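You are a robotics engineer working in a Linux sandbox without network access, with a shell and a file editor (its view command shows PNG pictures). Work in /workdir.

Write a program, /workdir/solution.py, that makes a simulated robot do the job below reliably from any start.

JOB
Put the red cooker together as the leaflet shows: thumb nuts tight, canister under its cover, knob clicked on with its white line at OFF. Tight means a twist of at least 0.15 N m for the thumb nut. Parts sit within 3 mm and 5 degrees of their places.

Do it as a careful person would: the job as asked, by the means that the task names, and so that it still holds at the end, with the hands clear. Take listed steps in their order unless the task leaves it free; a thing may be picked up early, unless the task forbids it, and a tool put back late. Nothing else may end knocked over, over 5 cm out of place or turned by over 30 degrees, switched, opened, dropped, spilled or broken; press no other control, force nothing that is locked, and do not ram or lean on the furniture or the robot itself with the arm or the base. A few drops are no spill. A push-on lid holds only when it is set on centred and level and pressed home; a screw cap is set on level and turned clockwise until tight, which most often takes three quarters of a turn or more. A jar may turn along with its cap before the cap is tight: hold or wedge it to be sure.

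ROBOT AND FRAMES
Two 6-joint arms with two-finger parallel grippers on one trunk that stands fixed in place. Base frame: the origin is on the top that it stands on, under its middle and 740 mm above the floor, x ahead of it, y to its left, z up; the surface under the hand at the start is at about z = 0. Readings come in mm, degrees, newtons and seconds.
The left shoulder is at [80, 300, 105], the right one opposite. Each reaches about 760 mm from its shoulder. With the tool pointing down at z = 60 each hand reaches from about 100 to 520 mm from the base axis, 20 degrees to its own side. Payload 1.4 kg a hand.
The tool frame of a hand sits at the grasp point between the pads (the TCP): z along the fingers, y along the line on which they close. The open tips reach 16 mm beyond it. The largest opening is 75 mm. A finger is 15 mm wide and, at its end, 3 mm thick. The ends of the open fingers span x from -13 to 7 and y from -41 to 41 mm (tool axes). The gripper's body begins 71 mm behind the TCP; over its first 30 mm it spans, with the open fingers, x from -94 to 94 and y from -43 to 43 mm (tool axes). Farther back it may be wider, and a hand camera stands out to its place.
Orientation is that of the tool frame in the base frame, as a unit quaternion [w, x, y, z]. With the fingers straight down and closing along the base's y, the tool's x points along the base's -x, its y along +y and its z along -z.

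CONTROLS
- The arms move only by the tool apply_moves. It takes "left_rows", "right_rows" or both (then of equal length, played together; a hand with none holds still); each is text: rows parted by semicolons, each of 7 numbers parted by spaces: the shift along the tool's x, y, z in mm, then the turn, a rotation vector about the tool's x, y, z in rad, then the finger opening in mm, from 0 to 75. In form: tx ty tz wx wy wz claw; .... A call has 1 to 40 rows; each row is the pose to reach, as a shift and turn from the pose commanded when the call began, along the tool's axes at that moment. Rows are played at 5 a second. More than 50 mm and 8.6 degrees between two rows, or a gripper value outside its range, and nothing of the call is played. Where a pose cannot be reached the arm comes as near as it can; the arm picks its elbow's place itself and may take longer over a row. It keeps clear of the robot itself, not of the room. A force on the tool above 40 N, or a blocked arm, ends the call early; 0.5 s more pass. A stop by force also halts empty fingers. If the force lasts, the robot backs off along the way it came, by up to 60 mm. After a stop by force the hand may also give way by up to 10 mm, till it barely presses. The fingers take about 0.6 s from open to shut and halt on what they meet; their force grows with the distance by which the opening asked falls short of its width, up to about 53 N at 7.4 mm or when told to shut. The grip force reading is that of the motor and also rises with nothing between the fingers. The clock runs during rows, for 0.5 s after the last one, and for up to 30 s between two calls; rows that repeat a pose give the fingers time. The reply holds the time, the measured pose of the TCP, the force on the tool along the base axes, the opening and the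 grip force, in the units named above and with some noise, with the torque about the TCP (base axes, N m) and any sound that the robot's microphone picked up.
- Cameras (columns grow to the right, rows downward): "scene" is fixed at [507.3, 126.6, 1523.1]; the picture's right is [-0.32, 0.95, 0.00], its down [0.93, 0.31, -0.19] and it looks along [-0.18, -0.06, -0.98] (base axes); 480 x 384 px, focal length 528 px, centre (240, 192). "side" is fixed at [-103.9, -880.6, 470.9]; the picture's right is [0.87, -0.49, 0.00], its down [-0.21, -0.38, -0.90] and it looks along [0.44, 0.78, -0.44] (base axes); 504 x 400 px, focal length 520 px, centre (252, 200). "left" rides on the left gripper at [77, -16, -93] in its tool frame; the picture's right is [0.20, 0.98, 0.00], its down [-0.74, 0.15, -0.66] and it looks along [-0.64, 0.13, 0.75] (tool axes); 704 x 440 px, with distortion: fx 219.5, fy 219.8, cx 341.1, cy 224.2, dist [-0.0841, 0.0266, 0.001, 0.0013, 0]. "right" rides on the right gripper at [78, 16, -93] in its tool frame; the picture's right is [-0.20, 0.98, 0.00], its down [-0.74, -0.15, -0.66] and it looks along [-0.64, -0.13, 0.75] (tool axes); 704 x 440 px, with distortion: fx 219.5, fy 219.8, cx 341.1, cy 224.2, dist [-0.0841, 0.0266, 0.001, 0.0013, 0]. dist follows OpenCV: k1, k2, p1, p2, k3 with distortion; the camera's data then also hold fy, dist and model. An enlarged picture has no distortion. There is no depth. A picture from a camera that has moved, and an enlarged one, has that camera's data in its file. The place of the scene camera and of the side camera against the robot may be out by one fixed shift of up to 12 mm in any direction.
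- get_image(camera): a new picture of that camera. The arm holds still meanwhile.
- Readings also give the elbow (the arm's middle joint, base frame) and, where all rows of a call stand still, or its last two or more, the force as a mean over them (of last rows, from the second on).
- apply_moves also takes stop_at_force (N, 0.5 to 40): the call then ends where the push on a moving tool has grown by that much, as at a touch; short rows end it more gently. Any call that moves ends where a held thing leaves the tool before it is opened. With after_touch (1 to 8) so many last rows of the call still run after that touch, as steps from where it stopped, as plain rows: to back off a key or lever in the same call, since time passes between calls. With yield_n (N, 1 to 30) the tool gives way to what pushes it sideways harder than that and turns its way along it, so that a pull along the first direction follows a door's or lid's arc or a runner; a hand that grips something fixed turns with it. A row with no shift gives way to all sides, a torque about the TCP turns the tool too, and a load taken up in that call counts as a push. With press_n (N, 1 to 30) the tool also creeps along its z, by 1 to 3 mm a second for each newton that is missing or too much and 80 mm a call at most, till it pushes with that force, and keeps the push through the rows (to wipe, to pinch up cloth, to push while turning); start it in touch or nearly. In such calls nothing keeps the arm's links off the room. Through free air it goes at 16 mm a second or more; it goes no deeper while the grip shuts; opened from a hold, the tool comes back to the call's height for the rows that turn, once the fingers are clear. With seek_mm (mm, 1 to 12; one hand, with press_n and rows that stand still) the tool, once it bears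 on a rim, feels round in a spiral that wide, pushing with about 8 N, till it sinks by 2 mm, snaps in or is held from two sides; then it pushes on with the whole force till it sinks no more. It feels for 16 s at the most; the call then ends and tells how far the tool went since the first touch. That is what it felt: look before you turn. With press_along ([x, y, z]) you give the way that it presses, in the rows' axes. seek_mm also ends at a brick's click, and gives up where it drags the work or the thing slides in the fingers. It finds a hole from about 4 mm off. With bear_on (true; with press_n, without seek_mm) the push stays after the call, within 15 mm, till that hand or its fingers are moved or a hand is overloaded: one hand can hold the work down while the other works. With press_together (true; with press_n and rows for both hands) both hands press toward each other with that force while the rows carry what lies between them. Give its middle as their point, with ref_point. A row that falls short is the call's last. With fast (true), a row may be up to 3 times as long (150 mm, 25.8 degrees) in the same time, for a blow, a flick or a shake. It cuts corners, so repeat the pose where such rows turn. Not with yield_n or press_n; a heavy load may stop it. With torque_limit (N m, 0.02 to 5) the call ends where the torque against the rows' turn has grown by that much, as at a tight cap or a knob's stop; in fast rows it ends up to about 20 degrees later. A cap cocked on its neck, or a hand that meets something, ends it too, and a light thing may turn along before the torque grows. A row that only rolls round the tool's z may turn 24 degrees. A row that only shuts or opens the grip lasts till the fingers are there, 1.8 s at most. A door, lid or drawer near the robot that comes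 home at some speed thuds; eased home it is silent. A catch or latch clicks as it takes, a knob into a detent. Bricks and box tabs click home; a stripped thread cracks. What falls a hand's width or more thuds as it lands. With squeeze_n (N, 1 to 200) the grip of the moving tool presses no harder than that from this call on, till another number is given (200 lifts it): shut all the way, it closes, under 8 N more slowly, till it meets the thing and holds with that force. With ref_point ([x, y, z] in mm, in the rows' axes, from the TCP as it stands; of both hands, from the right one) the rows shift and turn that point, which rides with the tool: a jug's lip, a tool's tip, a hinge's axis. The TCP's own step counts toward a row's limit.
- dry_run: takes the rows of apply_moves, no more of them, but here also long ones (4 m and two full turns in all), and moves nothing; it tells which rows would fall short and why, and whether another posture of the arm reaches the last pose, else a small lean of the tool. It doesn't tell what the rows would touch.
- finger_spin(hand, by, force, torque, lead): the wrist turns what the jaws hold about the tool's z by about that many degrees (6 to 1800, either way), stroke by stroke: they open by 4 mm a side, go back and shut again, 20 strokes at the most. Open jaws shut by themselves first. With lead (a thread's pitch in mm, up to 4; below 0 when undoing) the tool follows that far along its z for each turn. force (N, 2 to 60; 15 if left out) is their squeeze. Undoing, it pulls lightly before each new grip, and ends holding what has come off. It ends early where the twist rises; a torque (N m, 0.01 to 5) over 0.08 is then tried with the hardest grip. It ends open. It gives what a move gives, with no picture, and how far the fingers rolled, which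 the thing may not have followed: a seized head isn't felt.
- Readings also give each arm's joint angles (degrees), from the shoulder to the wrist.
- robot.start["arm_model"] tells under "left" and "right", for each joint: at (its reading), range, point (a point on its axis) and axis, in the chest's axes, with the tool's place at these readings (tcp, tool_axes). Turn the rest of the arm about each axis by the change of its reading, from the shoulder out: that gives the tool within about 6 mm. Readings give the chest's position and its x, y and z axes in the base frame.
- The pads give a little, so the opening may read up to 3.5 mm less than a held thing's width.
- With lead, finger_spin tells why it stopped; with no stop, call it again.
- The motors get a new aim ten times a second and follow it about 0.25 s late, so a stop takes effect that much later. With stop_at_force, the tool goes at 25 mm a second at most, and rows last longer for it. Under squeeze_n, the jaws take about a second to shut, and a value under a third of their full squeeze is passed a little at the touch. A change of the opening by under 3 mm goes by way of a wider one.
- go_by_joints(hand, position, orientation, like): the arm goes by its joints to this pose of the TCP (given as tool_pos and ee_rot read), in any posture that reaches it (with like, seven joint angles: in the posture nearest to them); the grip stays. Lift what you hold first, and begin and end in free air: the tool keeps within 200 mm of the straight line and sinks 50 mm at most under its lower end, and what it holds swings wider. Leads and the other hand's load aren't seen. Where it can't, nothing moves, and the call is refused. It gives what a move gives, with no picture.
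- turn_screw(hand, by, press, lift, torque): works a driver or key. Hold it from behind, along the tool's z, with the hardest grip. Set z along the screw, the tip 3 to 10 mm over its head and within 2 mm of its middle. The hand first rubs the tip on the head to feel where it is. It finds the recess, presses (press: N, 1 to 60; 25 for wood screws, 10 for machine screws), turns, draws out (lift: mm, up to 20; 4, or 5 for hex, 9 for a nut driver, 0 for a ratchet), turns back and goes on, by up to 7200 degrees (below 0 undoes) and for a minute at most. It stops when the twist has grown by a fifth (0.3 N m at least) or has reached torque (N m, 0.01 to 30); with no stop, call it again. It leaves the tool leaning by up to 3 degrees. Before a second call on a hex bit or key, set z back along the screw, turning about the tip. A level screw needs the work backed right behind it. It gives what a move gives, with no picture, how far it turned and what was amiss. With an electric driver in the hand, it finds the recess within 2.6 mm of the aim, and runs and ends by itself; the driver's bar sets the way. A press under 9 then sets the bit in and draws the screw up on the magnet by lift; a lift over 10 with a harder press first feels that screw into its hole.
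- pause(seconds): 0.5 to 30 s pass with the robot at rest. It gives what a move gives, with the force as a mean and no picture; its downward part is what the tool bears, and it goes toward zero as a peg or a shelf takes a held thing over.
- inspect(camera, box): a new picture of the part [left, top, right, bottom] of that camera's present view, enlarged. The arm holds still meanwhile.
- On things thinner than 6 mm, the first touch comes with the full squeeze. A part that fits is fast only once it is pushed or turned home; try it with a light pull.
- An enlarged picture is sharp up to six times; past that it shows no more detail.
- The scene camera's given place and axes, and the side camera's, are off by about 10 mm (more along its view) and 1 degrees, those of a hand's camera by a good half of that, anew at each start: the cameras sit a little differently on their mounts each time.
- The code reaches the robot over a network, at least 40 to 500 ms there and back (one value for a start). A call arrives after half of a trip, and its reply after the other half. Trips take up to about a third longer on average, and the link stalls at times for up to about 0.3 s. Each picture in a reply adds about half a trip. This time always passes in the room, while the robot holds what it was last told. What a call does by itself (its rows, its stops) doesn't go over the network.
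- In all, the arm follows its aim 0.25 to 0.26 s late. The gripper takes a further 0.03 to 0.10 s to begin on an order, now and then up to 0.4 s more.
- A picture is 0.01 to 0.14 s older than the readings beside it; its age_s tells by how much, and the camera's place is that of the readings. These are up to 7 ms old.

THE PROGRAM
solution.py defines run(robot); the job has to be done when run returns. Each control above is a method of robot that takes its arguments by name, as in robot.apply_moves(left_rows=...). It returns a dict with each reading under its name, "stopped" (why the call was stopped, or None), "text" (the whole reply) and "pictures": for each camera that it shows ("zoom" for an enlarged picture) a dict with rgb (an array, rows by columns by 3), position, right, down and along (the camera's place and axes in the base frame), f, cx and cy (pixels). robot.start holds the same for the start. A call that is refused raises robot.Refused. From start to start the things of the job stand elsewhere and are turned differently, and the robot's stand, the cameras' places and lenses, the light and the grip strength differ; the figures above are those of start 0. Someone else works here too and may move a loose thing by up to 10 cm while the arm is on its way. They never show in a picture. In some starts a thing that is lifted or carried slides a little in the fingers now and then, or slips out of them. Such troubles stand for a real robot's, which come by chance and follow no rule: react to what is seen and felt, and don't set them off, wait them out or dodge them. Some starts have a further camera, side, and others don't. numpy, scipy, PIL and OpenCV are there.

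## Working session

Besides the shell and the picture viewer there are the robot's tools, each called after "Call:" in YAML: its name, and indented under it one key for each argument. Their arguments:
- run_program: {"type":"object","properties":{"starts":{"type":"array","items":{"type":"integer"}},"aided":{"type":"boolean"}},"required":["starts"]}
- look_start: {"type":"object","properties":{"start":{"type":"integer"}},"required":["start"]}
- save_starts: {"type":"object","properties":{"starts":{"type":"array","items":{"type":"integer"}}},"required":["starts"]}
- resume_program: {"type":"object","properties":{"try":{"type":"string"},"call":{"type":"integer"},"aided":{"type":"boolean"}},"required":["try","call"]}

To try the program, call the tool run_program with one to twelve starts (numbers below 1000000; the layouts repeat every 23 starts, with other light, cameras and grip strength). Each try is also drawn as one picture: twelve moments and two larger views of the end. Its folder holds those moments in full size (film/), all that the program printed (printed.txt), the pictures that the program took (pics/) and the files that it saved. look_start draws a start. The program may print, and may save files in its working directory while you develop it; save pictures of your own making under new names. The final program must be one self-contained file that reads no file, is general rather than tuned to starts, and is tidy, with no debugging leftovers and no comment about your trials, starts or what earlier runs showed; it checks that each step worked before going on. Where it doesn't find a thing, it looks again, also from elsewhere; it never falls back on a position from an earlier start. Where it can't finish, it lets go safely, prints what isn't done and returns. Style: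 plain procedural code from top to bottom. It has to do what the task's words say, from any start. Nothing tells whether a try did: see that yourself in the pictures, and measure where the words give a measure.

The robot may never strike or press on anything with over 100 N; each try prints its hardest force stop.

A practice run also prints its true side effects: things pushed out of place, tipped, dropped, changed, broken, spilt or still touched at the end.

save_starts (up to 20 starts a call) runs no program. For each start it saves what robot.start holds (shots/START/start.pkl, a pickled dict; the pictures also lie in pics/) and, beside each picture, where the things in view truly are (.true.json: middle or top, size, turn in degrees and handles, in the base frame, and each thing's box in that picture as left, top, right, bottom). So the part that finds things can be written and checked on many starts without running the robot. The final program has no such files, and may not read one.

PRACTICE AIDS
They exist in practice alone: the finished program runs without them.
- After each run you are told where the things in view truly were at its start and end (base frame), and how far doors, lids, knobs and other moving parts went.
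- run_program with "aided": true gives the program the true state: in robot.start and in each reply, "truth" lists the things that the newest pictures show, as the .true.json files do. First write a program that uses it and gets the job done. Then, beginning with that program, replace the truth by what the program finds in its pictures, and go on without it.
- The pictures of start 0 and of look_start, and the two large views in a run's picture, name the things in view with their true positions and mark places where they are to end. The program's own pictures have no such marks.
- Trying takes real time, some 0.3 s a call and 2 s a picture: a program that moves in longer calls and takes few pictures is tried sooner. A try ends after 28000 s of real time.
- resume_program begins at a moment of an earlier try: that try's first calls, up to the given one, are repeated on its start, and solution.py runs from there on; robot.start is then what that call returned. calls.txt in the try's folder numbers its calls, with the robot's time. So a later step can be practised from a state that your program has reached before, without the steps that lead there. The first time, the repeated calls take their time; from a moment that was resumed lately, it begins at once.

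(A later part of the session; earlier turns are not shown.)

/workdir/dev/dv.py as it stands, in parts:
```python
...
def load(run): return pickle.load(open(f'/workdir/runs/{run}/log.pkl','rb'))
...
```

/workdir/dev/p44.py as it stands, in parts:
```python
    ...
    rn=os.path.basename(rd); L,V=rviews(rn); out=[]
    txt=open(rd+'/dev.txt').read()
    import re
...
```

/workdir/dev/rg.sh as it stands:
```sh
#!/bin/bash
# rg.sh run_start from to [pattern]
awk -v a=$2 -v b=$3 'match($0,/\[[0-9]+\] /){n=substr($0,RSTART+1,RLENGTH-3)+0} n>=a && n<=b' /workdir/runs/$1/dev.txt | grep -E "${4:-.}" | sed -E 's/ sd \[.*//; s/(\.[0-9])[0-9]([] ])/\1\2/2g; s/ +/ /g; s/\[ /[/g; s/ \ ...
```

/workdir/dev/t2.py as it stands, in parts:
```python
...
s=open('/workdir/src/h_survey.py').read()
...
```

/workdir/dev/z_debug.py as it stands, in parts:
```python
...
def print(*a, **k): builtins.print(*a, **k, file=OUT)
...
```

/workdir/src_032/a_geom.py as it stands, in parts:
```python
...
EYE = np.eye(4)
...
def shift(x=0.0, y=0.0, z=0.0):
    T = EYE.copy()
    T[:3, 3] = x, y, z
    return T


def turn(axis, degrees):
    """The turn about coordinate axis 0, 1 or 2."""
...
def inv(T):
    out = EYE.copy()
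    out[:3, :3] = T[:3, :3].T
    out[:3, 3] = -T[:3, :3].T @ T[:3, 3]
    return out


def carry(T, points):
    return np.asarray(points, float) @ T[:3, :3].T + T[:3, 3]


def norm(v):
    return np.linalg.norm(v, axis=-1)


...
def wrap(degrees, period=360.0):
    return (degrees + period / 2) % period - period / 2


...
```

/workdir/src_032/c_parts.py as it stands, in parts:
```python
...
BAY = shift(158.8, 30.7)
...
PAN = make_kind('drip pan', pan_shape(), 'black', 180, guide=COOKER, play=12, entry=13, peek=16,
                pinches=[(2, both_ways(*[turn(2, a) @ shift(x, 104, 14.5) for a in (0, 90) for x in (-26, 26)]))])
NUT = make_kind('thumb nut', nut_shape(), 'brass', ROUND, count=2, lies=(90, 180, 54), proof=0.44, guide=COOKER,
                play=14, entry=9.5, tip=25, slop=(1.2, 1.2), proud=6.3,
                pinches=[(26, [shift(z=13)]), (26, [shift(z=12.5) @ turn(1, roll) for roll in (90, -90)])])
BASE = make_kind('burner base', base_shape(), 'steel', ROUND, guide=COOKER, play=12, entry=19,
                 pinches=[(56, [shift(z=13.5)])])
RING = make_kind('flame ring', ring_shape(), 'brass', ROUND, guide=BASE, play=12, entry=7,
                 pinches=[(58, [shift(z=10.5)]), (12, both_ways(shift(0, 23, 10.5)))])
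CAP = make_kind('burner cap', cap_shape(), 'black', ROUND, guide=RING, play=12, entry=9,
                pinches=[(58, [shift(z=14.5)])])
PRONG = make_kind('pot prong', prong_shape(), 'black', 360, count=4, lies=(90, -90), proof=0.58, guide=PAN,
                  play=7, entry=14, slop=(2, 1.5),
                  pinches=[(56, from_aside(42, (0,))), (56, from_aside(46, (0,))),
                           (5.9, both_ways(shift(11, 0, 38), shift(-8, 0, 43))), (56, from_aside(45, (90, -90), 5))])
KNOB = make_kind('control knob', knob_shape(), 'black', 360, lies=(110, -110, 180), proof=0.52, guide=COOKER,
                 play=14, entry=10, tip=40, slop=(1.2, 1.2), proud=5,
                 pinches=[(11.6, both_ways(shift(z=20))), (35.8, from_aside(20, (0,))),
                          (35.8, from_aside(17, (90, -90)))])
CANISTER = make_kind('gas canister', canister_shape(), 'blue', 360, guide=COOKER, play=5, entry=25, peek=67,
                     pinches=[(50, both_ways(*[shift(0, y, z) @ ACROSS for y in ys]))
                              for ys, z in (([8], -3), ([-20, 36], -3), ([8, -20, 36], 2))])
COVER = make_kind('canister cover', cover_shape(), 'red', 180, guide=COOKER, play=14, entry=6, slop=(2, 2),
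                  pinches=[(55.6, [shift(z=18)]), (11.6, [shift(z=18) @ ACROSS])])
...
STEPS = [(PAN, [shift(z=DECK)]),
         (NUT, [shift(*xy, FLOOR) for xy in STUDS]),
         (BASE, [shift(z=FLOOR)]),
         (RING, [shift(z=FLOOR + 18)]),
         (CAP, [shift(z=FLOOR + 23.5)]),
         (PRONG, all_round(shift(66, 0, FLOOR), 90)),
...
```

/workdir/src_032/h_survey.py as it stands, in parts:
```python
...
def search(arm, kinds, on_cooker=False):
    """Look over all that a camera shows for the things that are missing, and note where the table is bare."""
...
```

```bash
cd /workdir; cat src/c_parts.py; cat dev/p57.py
```

```text
# ---------------------------------------------------------------- the parts

BOARD = 8.0
DECK = 60.0
FLOOR = DECK + 3
STUDS = [(62, 62), (-62, -62)]
BAY = shift(158.8, 30.7)
SPINDLE = shift(159, -93)
ROUND = 15
LEANS = np.arange(-65, 71, 5)


def peg(r, z0, z1, tip_r, taper):
    return merge(cone(r, z0, r, z1 - taper, 1, (0,)), cone(r, z1 - taper, tip_r, z1, 1, (1,)))


def pegs_shape():
    return merge(peg(8.9, 62, 81.8, 6.5, 4.8), *[moved(peg(3, 62, 72.4, 2, 3.1), shift(*xy)) for xy in STUDS])


def cooker_shape():
    yoke = [prism(rect(x0, x1, -66.7, -61.8), 11, z, 2)
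            for x0, x1, z in ((-27.6, -17.7, 43.5), (-17.7, 17.7, 23.3), (17.7, 27.6, 43.5))]
    stop = prism(rect(-19.8, 19.8, 79.2, 87.2), 11, 37.8, 2)
    bay = merge(walls(-46.8, 46.8, -90.7, 90.7, 3.5, 11, 71.7, 3), stop, *yoke)
    valve = merge(rounded(-47.1, 46.6, -30, 32.9, 8, 72.6, 5.2, 3), peg(3, 72.6, 82.8, 1.8, 2.8),
                  loop([(-30, -5.1), (-23, 0), (-30, 5.1)], 72.8, 1))
    return merge(rounded(-111.5, 112, -122.6, 122.6, 8, 62, 5.2, 3), walls(-111, 111, -111, 111, 3.1, 62, 67.7, 3),
                 pegs_shape(), moved(bay, BAY), moved(valve, SPINDLE))


def pan_shape():
    outer = rect(58.4, 97.6, -6.6, 6.6)
    socket = merge(solid(outer, 3, 17), loop(outer, 17, 1.2, 1), loop(rect(60.8, 95.2, -4.2, 4.2), 17, 1.2, -1))
    return merge(walls(-105, 105, -105, 105, 2, 0, 22, 3), solid(rect(-105, 105, -105, 105), 0, 3),
                 circle(11.4, 3, 1.5), *[moved(circle(4.3, 3, 1.2), shift(*xy)) for xy in STUDS],
                 *[moved(socket, turn(2, a)) for a in (0, 90, 180, 270)])


def nut_shape():
    return merge(cone(13, 7, 13, 18, 1), cone(8, 0, 8, 7, 1), circle(3.25, 18, 0.7), circle(3.25, 0, 0.7))


def base_shape():
    return merge(cone(22.1, 0, 22.1, 9, 1.5), cone(28, 9, 28, 18, 1.5), cone(18, 18, 18, 23.5, 1.5),
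                 cone(18, 23.5, 16.5, 25, 1.5, (1,)), circle(9.5, 25, 1.2), circle(9.5, 0, 1.2))


def ring_shape():
    return merge(cone(29, 0, 29, 14, 1.5), circle(18.55, 14, 1.5), circle(18.55, 0, 1.5))


def cap_shape():
    return merge(cone(17.5, 0, 17.5, 8.5, 1.5), cone(29, 8.5, 29, 16, 1.5))


def prong_shape():
    outline = np.array([(-4, 2.1), (-2.2, 0.3), (25.9, 0.3), (27.7, 2.1), (27.7, 45.6), (21.9, 51.7), (-27.7, 51.7),
                        (-27.7, 43.7), (-4, 32)])
    pieces = [solid([*piece, (-4, 51.7)], -2.95, 2.95) for piece in (outline[:6], outline[6:])]
    return moved(merge(cage(outline, -2.95, 2.95, 1.2), *pieces), turn(0, 90))


def knob_shape():
    return merge(cone(19, 0, 16, 11.2, 1.2), rounded(-17.9, 17.9, -5.8, 5.8, 9.2, 26.2, 2.5, 1),
                 loop(rect(-17, -3, -1.5, 1.5), 26.4, 0.6, 1))


def canister_shape():
    band = merge(circle(25, 37.9, 2, 1), circle(25, 54.4, 2, -1))
    body = merge(cone(25, -48.5, 25, -45.7, 2, ()), cone(25, -45.7, 25, 70.4, 2), cone(25, 70.4, 24, 77.5, 2, ()))
    nose = merge(cone(2, -77.5, 2, -69.4, 1), cone(15.2, -69.4, 15.2, -58.5, 1.5, (0,)),
                 cone(18.2, -58.5, 25, -48.5, 2, ()))
    return moved(merge(band, body, nose), turn(0, -90))


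def cover_shape():
    return merge(prism(rect(-47, 47, -91, 91), 6, 8.4, 3), solid(rect(-42, 42, -86, 86), 0, 6),
                 rounded(-5.8, 5.8, -27.8, 27.8, 7.4, 26, 3, 1.2))


def all_round(T, step):
    return [turn(2, a) @ T for a in range(0, 360, step)]


def both_ways(*poses):
    return [T @ turn(2, a) for T in poses for a in (0, 180)]


def grip_at(pinch, lean):
    """The tool's pose with the pads' middle at the pinch, closing along its y, the tips equally low at any lean."""
    T = turn(1, 180 - lean) @ shift(1, 0, -9.5)
    lowest = carry(T, [[6.1, 0, 15.2], [0.5, 0, 16], [-5.1, 0, 15.2]])[:, 2].min()
    return pinch @ shift(z=-6.5 - lowest) @ T


def make_kind(name, shape, paint, period, count=1, lies=(), proof=0.47, guide=None, play=0.0, entry=0.0, peek=0.0,
              slop=(2.4, 2.4), proud=0.0, tip=0, pinches=()):
    """What is known of a part. Turned about its z by the period it looks the same. It also lies rolled about its x.

    It counts as found if the share proof of its edges shows. The guide is the part that centres it. It is lined up
    at the height peek over its seat and engages at the height entry, from as far off as the slop (along its x
    and y). Until it is screwed or pressed home, it stands proud by so much. The fingers open by play to let go
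    of it, and with up to tip degrees of lean it then rights itself. Its pinches come in groups, each with its width
    there, the best first.
    """
    middle = (shape.points.min(0) + shape.points.max(0)) / 2
    outline = np.concatenate([edges_from(shape, eye).points for eye in ([900, 600, 300], [-900, -600, 300])])
    corners = outline[ConvexHull(outline).vertices]
    rests = [turn(0, roll) @ shift(*-middle) for roll in (0, *lies)]
    grips = [(grip_at(pinch, lean), width, ((lean - 8) / 22) ** 2 + rank ** 1.5)
             for rank, (width, group) in enumerate(pinches) for pinch in group for lean in LEANS]
    poses, widths, dislike = [np.array([grip[k] for grip in grips]) for k in range(3)]
    return Record(name=name, shape=shape, paint=paint, period=period, count=count, proof=proof, guide=guide, play=play,
                  entry=entry, peek=peek or entry + 12, slop=slop, proud=proud, tip=tip,
                  middle=middle, corners=corners, radius=norm(corners - middle).max(),
                  rests=[shift(z=-carry(T, corners)[:, 2].min()) @ T for T in rests],
                  spins=np.array(all_round(EYE, period)), grips=poses, widths=widths, dislike=dislike)


def from_aside(height, rolls, out=0.0):
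    """Pinches along a part's x, for when it lies rolled about that axis."""
    return both_ways(*[shift(z=height) @ turn(0, -roll) @ shift(z=out) @ ACROSS for roll in rolls])


ACROSS = turn(2, 90)
COOKER = make_kind('cooker', cooker_shape(), 'red', 360, proof=0.3)
PAN = make_kind('drip pan', pan_shape(), 'black', 180, guide=COOKER, play=12, entry=13, peek=16,
                pinches=[(2, both_ways(*[turn(2, a) @ shift(x, 104, 14.5) for a in (0, 90) for x in (-26, 26)]))])
NUT = make_kind('thumb nut', nut_shape(), 'brass', ROUND, count=2, lies=(90, 180, 54), proof=0.44, guide=COOKER,
                play=14, entry=9.5, tip=25, slop=(1.2, 1.2), proud=6.3,
                pinches=[(26, [shift(z=13)]), (26, [shift(z=12.5) @ turn(1, roll) for roll in (90, -90)])])
BASE = make_kind('burner base', base_shape(), 'steel', ROUND, guide=COOKER, play=12, entry=19,
                 pinches=[(56, [shift(z=13.5)])])
RING = make_kind('flame ring', ring_shape(), 'brass', ROUND, guide=BASE, play=12, entry=7,
                 pinches=[(58, [shift(z=10.5)]), (12, both_ways(shift(0, 23, 10.5)))])
CAP = make_kind('burner cap', cap_shape(), 'black', ROUND, guide=RING, play=12, entry=9,
                pinches=[(58, [shift(z=14.5)])])
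PRONG = make_kind('pot prong', prong_shape(), 'black', 360, count=4, lies=(90, -90), proof=0.58, guide=PAN,
                  play=7, entry=14, slop=(2, 1.5),
                  pinches=[(56, from_aside(42, (0,))), (56, from_aside(46, (0,))),
                           (5.9, both_ways(shift(11, 0, 38), shift(-8, 0, 43))), (56, from_aside(45, (90, -90), 5))])
KNOB = make_kind('control knob', knob_shape(), 'black', 360, lies=(110, -110, 180), proof=0.52, guide=COOKER,
                 play=14, entry=10, tip=40, slop=(1.2, 1.2), proud=5,
                 pinches=[(11.6, both_ways(shift(z=20))), (35.8, from_aside(20, (0,))),
                          (35.8, from_aside(17, (90, -90)))])
CANISTER = make_kind('gas canister', canister_shape(), 'blue', 360, guide=COOKER, play=5, entry=25, peek=67,
                     pinches=[(50, both_ways(*[shift(0, y, z) @ ACROSS for y in ys]))
                              for ys, z in (([8], -3), ([-20, 36], -3), ([8, -20, 36], 2))])
COVER = make_kind('canister cover', cover_shape(), 'red', 180, guide=COOKER, play=14, entry=6, slop=(2, 2),
                  pinches=[(55.6, [shift(z=18)]), (11.6, [shift(z=18) @ ACROSS])])

# The steps of the leaflet: each part with its seats in the cooker's frame.
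STEPS = [(PAN, [shift(z=DECK)]),
         (NUT, [shift(*xy, FLOOR) for xy in STUDS]),
         (BASE, [shift(z=FLOOR)]),
         (RING, [shift(z=FLOOR + 18)]),
         (CAP, [shift(z=FLOOR + 23.5)]),
         (PRONG, all_round(shift(66, 0, FLOOR), 90)),
         (KNOB, [SPINDLE @ shift(z=72.8)]),
         (CANISTER, [BAY @ shift(0, 0.3, 41)]),
         (COVER, [BAY @ shift(z=66)])]
from dv import *
KN = {'drip pan': PAN, 'thumb nut': NUT, 'burner base': BASE, 'flame ring': RING, 'burner cap': CAP, 'pot prong': PRONG, 'control knob': KNOB, 'blue gas canister': CANISTER, 'canister cover': COVER}
for d in sorted(sum([glob.glob('/workdir/runs/%s_*'%r) for r in sys.argv[1:]],[])):
    L=pickle.load(open(d+'/log.pkl','rb')); tr=[e[3]['truth'] for e in L if e[3].get('truth')]
    last={}
    for ts in tr:
        for n in {t['name'] for t in ts}:
            if any(t['name']=='red cooker' for t in ts): last[n]=([t for t in ts if t['name']==n],[t for t in ts if t['name']=='red cooker'][0])
    o=[]
    for n in ('drip pan','control knob','blue gas canister','canister cover'):
        if n not in last: continue
        ts,c=last[n]; k=KN[n]; C=shift(*c['centre'][:2])@turn(2,c['yaw'])@shift(-46.3)
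        seat=[s for kk,s in STEPS if kk is k][0][0]
        o.append('%s %s'%(n.split()[-1],(carry(inv(C@seat),ts[0]['centre'])-k.middle)[:2].round(1)))
    print(d[-12:],*o)
print(ts[0])
```

```bash
cd /workdir; ls start0 start0/pics; cat start0/pics/000_scene.json | head -c 3000; echo; ls runs/035_start169 | head -30; cat runs/035_start169/printed.txt | tail -5; ls runs | tail -30
```

```text
start0:
pics

start0/pics:
000_left.json
000_left.png
000_right.json
000_right.png
000_scene.json
000_scene.png
000_side.json
000_side.png
{"position": [507.3, 126.6, 1523.1], "right": [-0.3174, 0.9483, 0.0], "down": [0.9302, 0.3113, -0.1946], "along": [-0.1845, -0.0618, -0.9809], "f": 527.5, "cx": 240.0, "cy": 192.0, "age_s": 0.038}
calls.txt
ck0095.pkl
ck0133.pkl
ck0152.pkl
ck0255.pkl
ck0375.pkl
ck0411.pkl
ck0443.pkl
ck0477.pkl
ck0510.pkl
ck0549.pkl
ck0582.pkl
ck0619.pkl
ck0720.pkl
ck0723.pkl
ck0752.pkl
ck0824.pkl
ck0855.pkl
ck0896.pkl
ck0899.pkl
dev.txt
film
film.png
log.pkl
pics
printed.txt
solution.py
030_start133
030_start135
030_start136
030_start55
030_start94
030_start97
031_start136
031_start141
031_start142
031_start144
031_start148
031_start150
031_start151
031_start153
031_start154
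031_start155
031_start157
031_start160
035_start154
035_start162
035_start164
035_start168
035_start169
035_start173
035_start174
035_start178
035_start189
035_start211
035_start216
035_start218
```

View /workdir/start0/pics/000_scene.png

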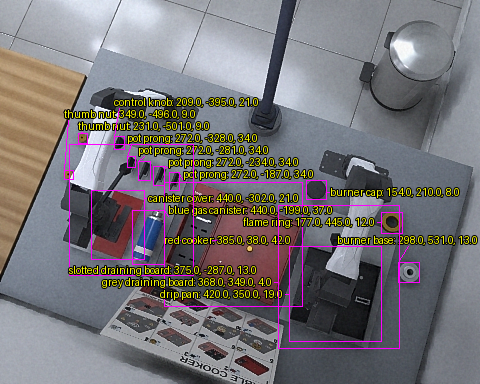

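View /workdir/runs/035_start169/film.png

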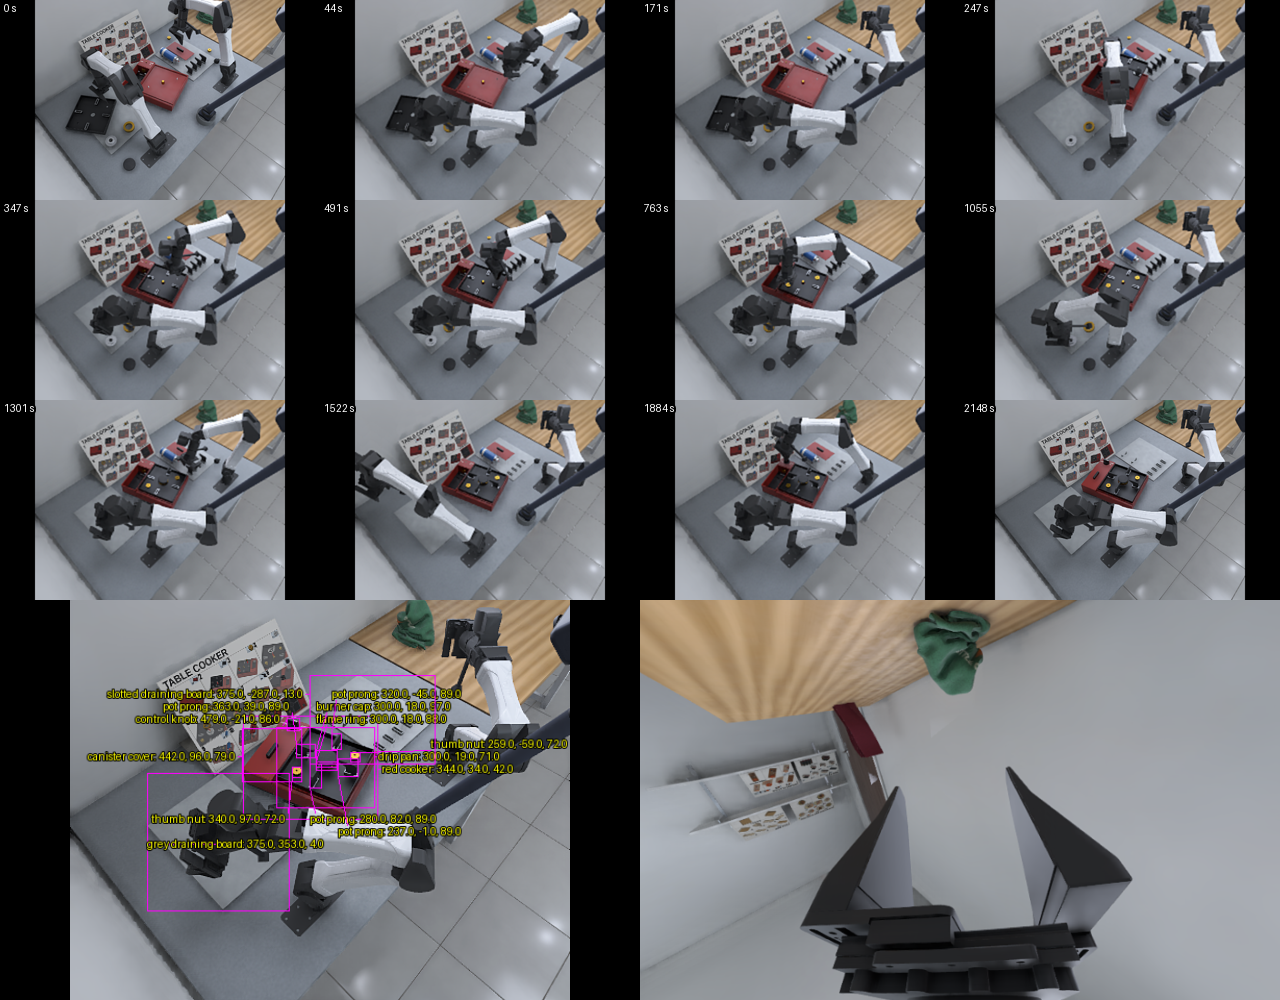

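```bash
cd /workdir; ls runs/035_start169/film; W=220 dev/rg.sh 035_start169 850 900 'PLAN|SETB|sink|off|seat' | head -60; cat dev/z_debug.py
```

```text
00_0s.png
01_44s.png
02_171s.png
03_247s.png
04_347s.png
05_491s.png
06_763s.png
07_1055s.png
08_1301s.png
09_1522s.png
10_1884s.png
11_2148s.png
[853] sink left 8.2 [-0.7, -1.7, 20.8] [-0.66 0.3]
[855] PLAN gas canister left cost 1.9 from [129.34 -79.5 25.2] tilt 0 to [443.0 95.1 41.] seated True lean 5 w 50 t=3581 cpu=492
[870] sink left -0.2 [0.0, 0.6, 2.9] [-1.12 -1.3]
[883] sink left -0.3 [7.2, -3.2, -0.4] [-0.63 0.1]
[890] sink left 1.2 [3.9, -4.2, 7.8] [-0.47 0.0]
[892] off_seat [1.73 2.4 0.5] [-0.1 -1.7 1.6 -0.5 0.0 0.1] [([443.0, 94.0, 42.0], 18.0, 8)]
[896] off_seat [1.7 1.99 0.2] [-0.4 -1.6 1.7 0.2 -3.1 -0.0] [([443.0, 93.0, 41.0], 18.0, 18)]
[896] PLAN canister cover right cost 3.9 from [452.7 -312.2 -1.98] tilt 0 to [443.6 97.2 66.] seated True lean 30 w 55.6 t=3674 cpu=510
[899] PLAN canister cover right cost 3.9 from [439.48 -300.9 3.8] tilt 0 to [443.6 97.2 66.] seated True lean 30 w 55.6 t=3687 cpu=512


# ================= dev harness
import pickle, os, io, time, json, traceback, glob
np.set_printoptions(precision=2, suppress=True, linewidth=200)
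KN = {'red cooker': COOKER, 'drip pan': PAN, 'thumb nut': NUT, 'burner base': BASE, 'flame ring': RING, 'burner cap': CAP, 'pot prong': PRONG,
      'control knob': KNOB, 'blue gas canister': CANISTER, 'canister cover': COVER}
KINDS_ = {k.name: k for k in KN.values()}
DEV = Record(log=[], n=0, truth=[], t0=time.time(), ck={}, overlay=True, quiet=False)
def tpose(t):
    k = KN[t['name']]; x, y, z = t['centre']
    if k is COOKER: return shift(x, y) @ turn(2, t['yaw']) @ shift(-46.3)
    return shift(x, y, z) @ turn(2, t['yaw']) @ shift(*-k.middle)
class Pk(pickle.Pickler):
    def persistent_id(self, o):
        if isinstance(o, Record) and hasattr(o, 'paint') and KINDS_.get(o.name) is o: return o.name
        if isinstance(o, Spy): return 'robot'
class Upk(pickle.Unpickler):
    def persistent_load(self, i): return KINDS_.get(i)
import builtins
OUT = io.StringIO()
def print(*a, **k): builtins.print(*a, **k, file=OUT)
def say(*a): print('[%d]' % DEV.n, *a)
class Spy:
    def __init__(s, r): s.r = r; s.start = r.start; s.Refused = r.Refused; s.keep('start', {}, r.start)
    def keep(s, name, kw, r):
        d = {k: v for k, v in r.items() if k != 'pictures'}
        d['pictures'] = {c: {k: v for k, v in p.items() if k != 'rgb'} for c, p in r.get('pictures', {}).items()}
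        if r.get('truth'):
            DEV.truth = r['truth']
        DEV.log.append((DEV.n, name, kw, d, [(a.aim.copy(), a.sag.copy()) for a in getattr(cell, 'arms', [])]))
        if name != 'start':
            odd = [l for l in r.get('text', '').split('\n') if l and not l.startswith(('time_s', 'left_', 'right_', 'chest', 'left joints', 'right joints', 'stops so far'))]
            if (odd or r.get('stopped')) and name != 'inspect': say('!!', name, r.get('stopped'), ' / '.join(odd)[:300])
    def __getattr__(s, name):
        def f(**kw):
            DEV.n += 1; assert time.time() - DEV.t0 < 4600, 'too slow'
            try: r = getattr(s.r, name)(**kw)
            except s.Refused as e:
                say('REFUSED', name, e); DEV.log.append((DEV.n, name, kw, dict(refused=str(e)), [])); raise
            s.keep(name, kw, r); return r
        return f
def tw(T): return to_twist(T) * [1, 1, 1, 57.3, 57.3, 57.3]
_sight = sight
def sight(view, m, guesses, reach, trust, behind=(), keep=5):
    fit = _sight(view, m, guesses, reach, trust, behind, keep)
    who = traceback.extract_stack()[-2].name
    if not DEV.quiet: say('  %s %.2f d' % (who, fit.score), fit.T[:3, 3] - guesses[0][:3, 3], 'a', tw(inv(guesses[0]) @ fit.T)[3:], 'sd', np.sqrt(np.diag(np.linalg.inv(fit.firmness + trust)))[:3])
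    DEV.log.append((DEV.n, 'fit', who, dict(score=fit.score, seen=fit.seen, px=visible_edges(view, m, fit.seen, blockers_in(view, behind)).pixels.astype(np.float32)), []))
    return fit
def traced(name):
    f = globals()[name]
    def g(*a, **k):
        if name == 'plan_step':
            b = io.BytesIO(); Pk(b).dump(vars(cell)); open('ck%04d.pkl' % DEV.n, 'wb').write(b.getvalue())
        r = f(*a, **k)
        if name == 'plan_step' and r.cost < 1e9:
            say('PLAN %s %s cost %.1f' % (a[0].name, r.arm.name, r.cost), 'from', r.start[:3, 3], 'tilt %.0f' % tilt_of(r.start), 'to', r.end[:3, 3], 'seated', r.seated, 'lean %.0f' % np.degrees(np.arcsin(-r.grip[2, 0])), 'w', r.width, 't=%.0f cpu=%.0f' % (time.time() - DEV.t0, time.process_time()))
        if name == 'adjust': say('adjust', cell.cooker.T[:2, 3], '%.1f' % yaw_of(cell.cooker.T), *[np.r_[x.offsets, x.drift].round(1) for x in cell.arms], tw(inv(cell.given_scene) @ cell.scene))
        if name == 'set_gap' and not DEV.quiet: say('  gap', a[1], '->', finger_gap(a[0]), cell.reply[a[0].name + '_grasp_force'])
        if name == 'sink': say('  sink left %.1f' % r, cell.reply[a[0].name + '_force'], (tool(a[0]) - a[1])[:2, 3])
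        if name == 'swoop': say('  swoop', tw(inv(a[1]) @ tool(a[0])))
        if name == 'off_seat' and r[0] < 25: say('  off_seat', r, tw(inv(cell.cooker.T @ a[2]) @ a[1]), [(t['centre'], t['yaw'], t['tilt']) for t in DEV.truth if KN.get(t['name']) is a[0] and norm(t['centre'] - a[1][:3, 3]) < 40])
        if name == 'review': say('REVIEW', a[1].kind.name, middle_of(a[1]), tilt_of(a[1].T), any(t is a[1] for t in cell.things))
        if name == 'edge_over': say('  edge_over', (tool(a[0]) - a[1])[:3, 3])
        if name == 'stroke_range': say('  strokes', r)
        if name == 'twist_on' and DEV.ck.get('tw') != DEV.n: DEV.ck['tw'] = DEV.n; print('%.2f' % r, end=' ')
        if name in ('insert', 'set_down'):
            say('TRUE', [(t['centre'], t['yaw'], t['tilt'], {k: v for k, v in t.items() if k not in ('name', 'centre', 'yaw', 'tilt', 'size', 'foot_top_z')}) for t in DEV.truth if KN.get(t['name']) is a[0].thing.kind or t['name'] == 'red cooker'])
        return r
    globals()[name] = g
for _n in ('plan_step', 'adjust', 'set_gap', 'insert', 'set_down', 'sink', 'swoop', 'off_seat', 'stroke_range', 'twist_on', 'review', 'edge_over'): traced(_n)
_search = search
def search(arm, kinds, on_cooker=False):
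    n = len(cell.things); _search(arm, kinds, on_cooker)
    def err(th):
        ts = [t for t in DEV.truth if KN.get(t['name']) is th.kind]
        if not ts: return '?'
        t = min(ts, key=lambda t: norm(t['centre'] - middle_of(th)))
        return '%.0f' % norm(t['centre'] - middle_of(th)) + ('/y%.0f' % wrap(yaw_of(th.T) - t['yaw'], th.kind.period) if th.kind.period > ROUND else '') + ('/t%.0f:%.0f' % (tilt_of(th.T), t['tilt']) if max(t['tilt'], tilt_of(th.T)) > 4 else '')
    say('SEARCH', arm and arm.name, ' '.join(t.kind.name.split()[-1] + ' ' + err(t) for t in cell.things[n:]), '| missing', [k.name for k in kinds if missing(k)])
class Setback(Exception):
    def __init__(s, text): say('SETBACK', text); super().__init__(text); DEV.ck['sb'] = DEV.ck.get('sb', 0) + 1; assert DEV.ck['sb'] < 11, 'too many setbacks'
_run = run
def run(robot):
    try:
        if RESUME:
            DEV.n = RESUME[1]
            vars(cell).update(Upk(open('/workdir/runs/%s/ck%04d.pkl' % tuple(RESUME), 'rb')).load()); cell.robot = Spy(robot)
            cell.berth = 3; cell.doubted = []; cell.random = np.random.default_rng(0)
            for t in cell.things: t.looks = 0
            for a in cell.arms: vars(a).update({**vars(make_arm(a.name, a.side)), **vars(a)})
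            globals().update(wake=lambda r: None, get_bearings=lambda: None, take_stock=lambda: None)
            if 'experiment' in globals(): return experiment()
        _run(Spy(robot))
    except Exception:
        print(traceback.format_exc())
    finally:
        say('END t=%.0f cpu=%.0f' % (time.time() - DEV.t0, time.process_time()))
        open('dev.txt', 'w').write(OUT.getvalue())
        pickle.dump(DEV.log, open('log.pkl', 'wb'))
```

```bash
cd /workdir/dev; cat > p58.py <<'E'
from dv import *
import re
KN = {'drip pan': PAN, 'thumb nut': NUT, 'burner base': BASE, 'flame ring': RING, 'burner cap': CAP, 'pot prong': PRONG, 'control knob': KNOB, 'blue gas canister': CANISTER, 'canister cover': COVER}
for d in sorted(sum([glob.glob('/workdir/runs/%s_*'%r) for r in sys.argv[1:]],[])):
    L=pickle.load(open(d+'/log.pkl','rb')); tr=[e[3]['truth'] for e in L if e[3].get('truth')]
    last={}
    for ts in tr:
        for n in {t['name'] for t in ts}: last[n]=[t for t in ts if t['name']==n]
    c=last['red cooker'][0]; C=shift(*c['centre'][:2])@turn(2,c['yaw'])@shift(-46.3)
    A=[(46.3,0)];B=[c['centre'][:2]]
    for n in ('thumb nut','burner base','flame ring','burner cap','control knob'):
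        seats=[s for kk,s in STEPS if kk is KN[n]][0]
        for t in last.get(n,[]):
            p=carry(inv(C),t['centre'])[:2]; s=min(seats,key=lambda s:norm(s[:2,3]-p))
            if norm(s[:2,3]-p)<5: A.append(s[:2,3]);B.append(t['centre'][:2])
    A=np.array(A,float);B=np.array(B,float)
    if len(A)<5: continue
    a=A-A.mean(0);b=B-B.mean(0); y=np.degrees(np.arctan2((a[:,0]*b[:,1]-a[:,1]*b[:,0]).sum(),(a*b).sum()))
    C=shift(*B.mean(0))@turn(2,y)@shift(*-A.mean(0))
    txt=open(d+'/dev.txt').read()
    i=txt.rfind('PLAN gas canister'); j=txt.find('PLAN canister cover',i)
    arm=txt[i:].split()[3]; lean=re.search(r'lean (-?\d+)',txt[i:]).group(1) if i>0 else ''
    ms=re.findall(r'off_seat \[.*?\] \[(.*?)\]',txt[i:j])
    o=[]
    for n in ('blue gas canister','canister cover','drip pan'):
        seat=BAY if n!='drip pan' else EYE
        t=last[n][0]
        o.append('%s %s'%(n.split()[-1],(carry(inv(C@seat),t['centre']))[:2].round(1)))
    t=last['blue gas canister'][0]
    print(d[-12:],'%.1f'%wrap(y-c['yaw'],360),*o,'z',t['centre'][2],'tilt',t['tilt'],arm,lean,[m.split()[1] for m in ms[-2:]])
E
python3 p58.py 029 030 031 035; cd ..; sed -n '/^def edge_over/,/^def [a-z_]*(.*$/p' src/f_move.py; cat src/f_move.py
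```

```text
def edge_over(arm, goal):
    """Make a short move sideways, against the joints' friction."""
    for _ in range(3):
        miss = glide(arm, goal, 4) * [1, 1, 0]
        if norm(miss) < 0.6:
            break
        make_up(arm, 0.8 * miss)


def set_gap(arm, gap, **options):


# ---------------------------------------------------------------- moving

TUCKED = np.array([-15.0, 85, 65, 90])
OUTWARD = np.array([turn(1, -lean) for lean in np.arange(0, 60, 0.5)])


def call(control, **arguments):
    try:
        return getattr(cell.robot, control)(**arguments)
    except cell.robot.Refused as refusal:
        raise Setback(f'{control} was refused: {refusal}') from None


def ask(control, **arguments):
    """Call a control of the robot and take in its readings."""
    take_readings(call(control, **arguments))
    return cell.reply


def read_pose(reply, arm):
    T = shift(*reply[arm.name + '_tool_pos'])
    T[:3, :3] = Rotation.from_quat(np.roll(reply[arm.name + '_ee_rot'], -1)).as_matrix()
    return T


def take_readings(reply):
    cell.reply = reply
    for arm in cell.arms:
        arm.read = joints_for(arm.side, read_pose(reply, arm))


def finger_gap(arm):
    return cell.reply[arm.name + '_finger_gap']


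def push_on(arm):
    return cell.reply[arm.name + '_force'][2]


def start_afresh(arm):
    arm.aim, arm.want, arm.sag, arm.in_step = arm.read, arm.read, np.zeros(6), False


def play(arm, aims, pace=30.0, **options):
    """Lead the motors through these joint angles, by about pace mm a row. False if the arm was held up."""
    rows, degrees = [arm.aim], min(7.5, pace / 2)
    for aim in aims:
        poses = [links(arm.side, q)[-1] for q in np.linspace(rows[-1], aim, 7)]
        steps = [inv(a) @ b for a, b in zip(poses, poses[1:])]
        count = 6 * max(max(norm(D[:3, 3]) / pace, angle_of(D) / degrees) for D in steps)
        rows += list(np.linspace(rows[-1], aim, int(count) + 2)[1:])
    rows, arm.swaying = rows[1:] + rows[-1:], rows[-1][2] < 48
    for first in range(0, len(rows), 40):
        back = inv(links(arm.side, arm.aim)[-1])
        text = '; '.join(' '.join(f'{v:.5f}' for v in (*to_twist(back @ links(arm.side, q)[-1]), arm.gap))
                         for q in rows[first:first + 40])
        reply = ask('apply_moves', **{arm.name + '_rows': text}, **options)
        arm.aim = rows[first:first + 40][-1]
        if reply['stopped'] or 'out of reach' in reply['text']:
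            start_afresh(arm)
            return False
    return True


def follow(arm, path, pace=30.0, **options):
    """Go through these readings of the joints, allowing for the sag so far."""
    if leeway(path[-1]).min() < -1:
        raise Setback('the pose is out of reach')
    arm.want = path[-1]
    return play(arm, np.clip(np.array(path) + arm.sag, LOWEST + 0.5, HIGHEST - 0.5), pace, **options)


def straight(arm, goal, pace):
    """Joint angles along the straight line to the goal."""
    start = pose_at(arm, arm.want)
    way = to_twist(inv(start) @ goal)
    count = int(max(norm(way[:3]), 2 * np.degrees(norm(way[3:]))) / (0.7 * pace)) + 1
    return joints_at(arm, np.array([start @ from_twist(way * k / count) for k in range(1, count + 1)]))


def glide(arm, goal, pace=8.0, **options):
    """Go straight to a tool pose. Gives the way from where the tool came to rest to the goal."""
    if not follow(arm, straight(arm, goal, pace), pace, **options):
        raise Setback(f'the {arm.name} arm was held up')
    return goal[:3, 3] - tool(arm)[:3, 3]


def make_up(arm, miss):
    """From now on aim farther by this way, with the three big joints."""
    J = np.array([(pose_at(arm, arm.read + 0.01 * e) - tool(arm))[:3, 3] for e in np.eye(6)[:3]]).T * 100
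    arm.sag = arm.sag + np.r_[np.linalg.solve(J.T @ J + 0.02 * np.eye(3), J.T @ miss), 0, 0, 0]


def learn_sag(arm, gain):
    arm.sag = np.clip(arm.sag + gain * (arm.want - arm.read), -6, 6)


def settle(arm, goal):
    """Go to a tool pose in free air, and learn how far each joint sags there."""
    for _ in range(3):
        miss = glide(arm, goal, 12)
        if push_on(arm) > 12:
            raise Setback(f'the {arm.name} hand has met something')
        if norm(miss) < 2.5 and abs(arm.want - arm.read).max() < 1:
            break
        learn_sag(arm, 0.8)


def swoop(arm, goal, tolerance):
    """Come down onto a pose until it is met, each time by the same loop so that the joints' friction acts alike."""
    aside = turn(2, -arm.side * arm.read[0])[:3, 1]
    loop_poses = [shift(*(s * aside + h * UP)) @ goal for s, h in zip((0, 3, 3, 1, 0, 0, 0), (4, 8, 8, 6, 4, 2, 0))]
    for _ in range(5):
        if not follow(arm, joints_at(arm, np.array(loop_poses)), 10):
            raise Setback(f'the {arm.name} arm was held up')
        miss = (goal @ arm.grip - tool(arm) @ arm.grip)[:3, 3]
        if norm(miss[:2]) < tolerance and abs(miss[2]) < 1.3 and angle_of(inv(goal) @ tool(arm)) < 0.7:
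            break
        learn_sag(arm, 0.85)


def edge_over(arm, goal):
    """Make a short move sideways, against the joints' friction."""
    for _ in range(3):
        miss = glide(arm, goal, 4) * [1, 1, 0]
        if norm(miss) < 0.6:
            break
        make_up(arm, 0.8 * miss)


def set_gap(arm, gap, **options):
    arm.gap = float(np.clip(gap, 0, 75))
    play(arm, [arm.aim] * 3, **options)


def above(arm, T, height):
    """Joint angles with the tool so high above a pose, leaning outward no more than it must to keep the elbow bent."""
    bearing = np.degrees(np.arctan2(T[1, 3] - 300 * arm.side, T[0, 3] - 60))
    pivot, below = shift(*T[:3, 3]) @ turn(2, bearing), joints_at(arm, T)
    choices = joints_at(arm, shift(z=height) @ pivot @ OUTWARD @ inv(pivot) @ T)
    choices = choices[abs(choices[:, 0] - below[0]) < 30]
    kept = np.clip(leeway(below)[2] - 4, 0, 15)
    best = choices[np.argmax(np.minimum((leeway(choices) - [0, 0, kept, 0, 0, 0]).min(1), 3))]
    return np.clip(best, LOWEST + 2, HIGHEST - 2)


def hover(arm, T, height):
    """Joint angles about so high above a pose, and farther out if the hand needs room from its own arm."""
    outward = unit(np.r_[T[0, 3] - 60, T[1, 3] - 300 * arm.side, 0])
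    choices = [above(arm, shift(*out * outward) @ T, height) for out in (0, 10, 20, 30, 45)]
    hand, packed = bulk(arm), obstacles()
    return max(choices, key=lambda q: min(*room(arm, q, hand, packed), 8))


def route(arm, goal, margin):
    """The lowest way to the goal by the joints that keeps the margin from everything, else the clearest.

    Also gives by how much it falls short of the margin.
    """
    hand, packed, start = bulk(arm), obstacles(), arm.read
    ends = np.array([pose_at(arm, q) for q in (start, goal)])
    slack = np.array([room(arm, q, hand, packed) for q in (start, goal)])

    def way_out(k, height, tuck, stray):
        up = above(arm, ends[k], height) if height and ends[k][2, 2] < -0.5 else (start, goal)[k]
        out = up + np.r_[0, tuck * (TUCKED - up[1:5]), 0] + cell.random.normal(0, stray, 6) * [1, 1, 1, 1, 1, 2]
        return [up, np.clip(out, LOWEST + 2, HIGHEST - 2) if stray else out]

    def judge(path, to_beat):
        verdict = (False, 0.0)
        legs = [np.linspace(a, b, int(abs(b - a).max() / 4) + 2)[1:] for a, b in zip([start] + path, path)]
        for q in np.concatenate(legs):
            rooms, away = room(arm, q, hand, packed), norm(ends[:, :3, 3] - pose_at(arm, q)[:3, 3])
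            wanted = np.minimum([margin, 8], (slack - 2 + 0.3 * away[:, None]).min(0))
            verdict = bool((rooms < np.minimum(slack.min(0), 6) - 4).any()), max(verdict[1], *(wanted - rooms))
            if verdict >= to_beat:
                break
        return verdict

    plain = [(height, tuck, 0) for height, tuck in
             ((0, 0), (40, 0), (80, 0), (120, 0), (50, 0.3), (50, 0.6), (50, 1), (0, 0.5), (0, 1))]
    best, best_path = (True, 0.0), None
    for count, style in enumerate(plain + list(cell.random.uniform([0, 0, 4], [60, 0.8, 14], (300, 3)))):
        path = [start, *way_out(0, *style), *way_out(1, *style)[::-1], goal]
        path = [b for a, b in zip(path, path[1:]) if abs(b - a).max() > 1e-6] or [goal]
        verdict = judge(path, best)
        if verdict < best:
            best, best_path = verdict, path
        if best <= (False, 0 if count < len(plain) - 1 else margin * (0.3 + count / 200)):
            break
    if best_path is None:
        raise Setback(f'the {arm.name} arm has no clear way')
    return best_path, best[1]


def travel(arm, goal, margin=20.0):
    """Go to joint angles through free air. Out there, bring the record of the motors' aim back in step."""
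    path, shortfall = route(arm, goal, margin)
    if not follow(arm, path, 22 if arm.held or shortfall > margin / 3 else 36):
        raise Setback(f'the {arm.name} arm was held up')
    if not arm.in_step:
        T = links(arm.side, arm.aim)[-1]
        ask('go_by_joints', hand=arm.name, position=T[:3, 3].tolist(),
            orientation=np.roll(Rotation.from_matrix(T[:3, :3]).as_quat(), 1).tolist())
        arm.in_step = True


def park(arm, bearings=(-45, -25)):
    """Fold the arm away, at the first of the bearings where there is room."""
    hand, packed = bulk(arm), obstacles()
    arm.parked = folded(next((b for b in bearings if min(room(arm, folded(b), hand, packed)) > 20), 0))
    if abs(arm.parked - arm.read).max() > 8:
        travel(arm, arm.parked)


def park_both():
    for arm in cell.arms:
        park(arm)Traceback (most recent call last):
  File "/workdir/dev/p58.py", line 22, in <module>
    arm=txt[i:].split()[3]; lean=re.search(r'lean (-?\d+)',txt[i:]).group(1) if i>0 else ''
        ~~~~~~~~~~~~~~~^^^
IndexError: list index out of range
```

```bash
cd /workdir/dev; sed -i "s/^    arm=txt\[i:\]/    if i<0: continue\n    arm=txt[i:]/" p58.py; python3 p58.py 029 030 031 035
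```

```text
029_start104 -0.5 canister [ 0.  -0.7] cover [ 0.  -0.7] pan [1.1 0.6] z 41.0 tilt 1 right 5 ['-1.49', '-1.56']
029_start108 -0.2 canister [0.6 1.1] cover [ 0.7 -0.9] pan [ 1.  -0.1] z 41.0 tilt 0 right 5 ['1.27', '0.81']
029_start109 0.1 canister [-0.5  2. ] cover [0.6 1.1] pan [ 0.2 -0.3] z 41.0 tilt 0 right 5 ['0.96', '1.3']
029_start111 0.4 canister [0.8 0.4] cover [ 0.8 -0.6] pan [-0.6 -0.2] z 41.0 tilt 2 right 15 ['-0.69', '-0.3']
/029_start75 0.2 canister [1.3 0.2] cover [ 1.2 -0.8] pan [-0.8  0.7] z 41.0 tilt 0 right 10 ['-0.05', '-0.47']
/029_start79 -0.3 canister [0.6 0.4] cover [ 1.6 -0.6] pan [1.5 0.3] z 41.0 tilt 2 right 5 ['-0.01', '0.06']
/029_start84 -0.1 canister [1. 1.] cover [ 0.9 -0. ] pan [ 1.  -0.2] z 41.0 tilt 1 right 15 ['0.59', '1.74']
/029_start91 -0.3 canister [0.6 1.2] cover [0.6 0.2] pan [-0.9 -0.2] z 41.0 tilt 1 right 15 ['0.88', '1.35']
/029_start97 -0.2 canister [ 0.3 -3. ] cover [-0.3  1.1] pan [-1.3  0.4] z 41.0 tilt 18 left 15 ['-1.43', '-1.44']
030_start100 -0.1 canister [ 0.  -2.7] cover [ 0.6 -0.8] pan [ 0.3 -0.8] z 41.0 tilt 2 left 5 ['-0.73', '-0.71']
030_start115 -0.4 canister [-0.3  2. ] cover [-0.2 -0. ] pan [-0.2 -1.1] z 41.0 tilt 2 right 5 ['1.14', '1.13']
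030_start116 0.4 canister [-0.2  0.3] cover [-0.2  1.3] pan [0.4 0. ] z 41.0 tilt 2 left 10 ['-0.92', '-0.96']
030_start122 0.2 canister [0.5 0.2] cover [0.5 1.2] pan [-0.8 -1.1] z 41.0 tilt 0 left 15 ['-0.38', '-0.22']
030_start126 -0.3 canister [0.1 1.5] cover [0.  0.5] pan [-0.8  0.6] z 41.0 tilt 0 right 15 ['1.07', '0.85']
030_start129 0.1 canister [0.4 2. ] cover [0.4 1. ] pan [-0.3  0.3] z 41.0 tilt 1 right 5 ['0.58', '0.89']
030_start133 0.1 canister [ 1.1 -1.7] cover [0.1 0.3] pan [ 0.4 -0.6] z 41.0 tilt 1 left 5 ['-1.59', '-1.3']
030_start135 -0.3 canister [0.  1.5] cover [1.  1.5] pan [-0.   0.4] z 41.0 tilt 1 right 15 ['1.12', '1.03']
/030_start55 0.2 canister [-0.2 -1.6] cover [-0.2 -0.6] pan [-0.7 -0.9] z 41.0 tilt 0 right 5 ['-1.32', '-1.12']
/030_start94 0.7 canister [ 0.8 -1.7] cover [1.9 1.3] pan [ 0.7 -0.3] z 41.0 tilt 1 right 5 ['-1.72', '-1.48']
/030_start97 -0.2 canister [-0.4 -1.2] cover [-1.1  0.9] pan [-1.2  0.1] z 41.0 tilt 9 left 15 ['0.35', '0.25']
031_start136 0.3 canister [0.3 1.5] cover [0.3 0.5] pan [ 1. -1.] z 41.0 tilt 0 right 15 ['0.41', '1.56']
031_start141 0.4 canister [0.1 1. ] cover [0. 0.] pan [-0.  -0.1] z 41.0 tilt 3 right 25 ['0.37', '1.29']
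031_start142 0.0 canister [0.5 1.7] cover [0.6 0.7] pan [-0.9  1.2] z 41.0 tilt 14 left 10 ['0.46', '0.43']
031_start144 0.4 canister [0.7 1.1] cover [0.7 1.1] pan [0.4 0.2] z 41.0 tilt 0 right 5 ['0.29', '0.26']
031_start148 0.1 canister [0.3 1.2] cover [ 1.2 -0.8] pan [ 1.4 -0. ] z 41.0 tilt 0 right 5 ['0.36', '0.63']
031_start150 0.4 canister [ 0.2 -0.7] cover [ 1.2 -0.7] pan [0.3 0.3] z 41.0 tilt 0 right 5 ['-1.24', '-0.68']
031_start151 0.5 canister [0.4 1.7] cover [0.4 0.7] pan [ 1.2 -0. ] z 41.0 tilt 1 right 15 ['0.02', '0.84']
031_start153 -0.3 canister [0.1 1.6] cover [1.1 0.5] pan [ 1.2 -1.2] z 41.0 tilt 3 right 15 ['1.07', '1.66']
031_start155 0.1 canister [0.1 1.9] cover [0.1 0.9] pan [ 0.1 -0.2] z 41.0 tilt 0 right 5 ['0.93', '0.92']
031_start157 -0.3 canister [0.7 0.2] cover [0.7 0.2] pan [-0.8 -0.8] z 41.0 tilt 0 right 15 ['0.27', '0.39']
031_start160 0.2 canister [0.4 1.4] cover [-0.6  1.4] pan [1.1 0.7] z 41.0 tilt 0 right 15 ['0.9', '0.81']
035_start154 -0.3 canister [ 0.6 -0.7] cover [0.5 0.3] pan [-0.2 -0.1] z 41.0 tilt 0 right 5 ['-1.67', '-1.05']
035_start162 -0.3 canister [-0.5  0.9] cover [0.6 1.9] pan [-0.1 -0.3] z 41.0 tilt 3 left 15 ['-0.3', '-0.22']
035_start164 0.4 canister [-0.2  2. ] cover [ 0.6 -1. ] pan [ 0.7 -0.4] z 41.0 tilt 0 right 25 ['0.59', '1.19']
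035_start168 0.4 canister [ 0.1 -1.7] cover [1.1 1.3] pan [-0.3  0.6] z 41.0 tilt 0 left 10 ['-1.88', '-1.75']
035_start169 -0.2 canister [ 0.4 -3.9] cover [ 0.4 -0.7] pan [0.4 0. ] z 41.0 tilt 18 left 5 ['-1.72', '-1.65']
035_start173 -0.4 canister [0.1 1.7] cover [0.1 0.7] pan [0.1 0.2] z 41.0 tilt 0 right 5 ['0.96', '0.94']
035_start174 0.1 canister [1.  0.9] cover [ 1.2 -1.1] pan [ 0.  -1.2] z 41.0 tilt 0 right 15 ['-0.57', '1.45']
035_start178 0.4 canister [0.8 1.4] cover [ 0.9 -0.6] pan [1.3 0.1] z 41.0 tilt 0 right 5 ['0.94', '0.94']
035_start189 -0.0 canister [-0.5 -1.6] cover [-0.4 -0.6] pan [0.6 0. ] z 41.0 tilt 0 left 15 ['-0.58', '-0.54']
035_start211 0.1 canister [0.6 1.5] cover [0.6 1.5] pan [-0.7 -0.9] z 41.0 tilt 9 left 10 ['0.98', '1.54']
035_start216 0.4 canister [ 0.1 -1.4] cover [ 1.1 -0.5] pan [ 1.6 -0.3] z 41.0 tilt 0 right 5 ['-1.07', '-1.11']
035_start218 0.3 canister [0.9 0.4] cover [1.9 0.4] pan [-0.4 -0.7] z 41.0 tilt 9 left 15 ['0.11', '0.66']
```

```bash
cd /workdir; ls pics tmp | head -60; ls runs | head -20; ls runs/001*/ runs/001*/pics | head -60
```

```text
pics:

tmp:
a.png
b.png
b00.png
b97.png
body.pkl
cal_018_start0.pkl
cal_018_start1.pkl
cal_018_start3.pkl
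cal_018_start6.pkl
h1.pkl
mos_018_start0.pkl
mos_018_start1.pkl
mos_018_start3.pkl
mos_018_start6.pkl
mos_020_start0.pkl
mos_020_start1.pkl
mos_020_start12.pkl
mos_020_start2.pkl
mos_020_start20.pkl
mos_020_start3.pkl
mos_020_start5.pkl
mos_020_start6.pkl
mos_020_start7.pkl
mos_020_start8.pkl
mos_020_start9.pkl
o1
o1.txt
o2
o2.txt
s1.txt
s2.txt
sc0.png
sc1.png
src026
src_018
src_bak_021
003_start4
004_start2
005_start12
005_start2
006_start0
006_start3
006_start5
007_start0
007_start5
008_start21
008_start4
009_start0
010_start0
011_start0
012_start0
013_start0
014_start0
015_start0
016_start0
017_start0ls: cannot access 'runs/001*/': No such file or directory
ls: cannot access 'runs/001*/pics': No such file or directory
```

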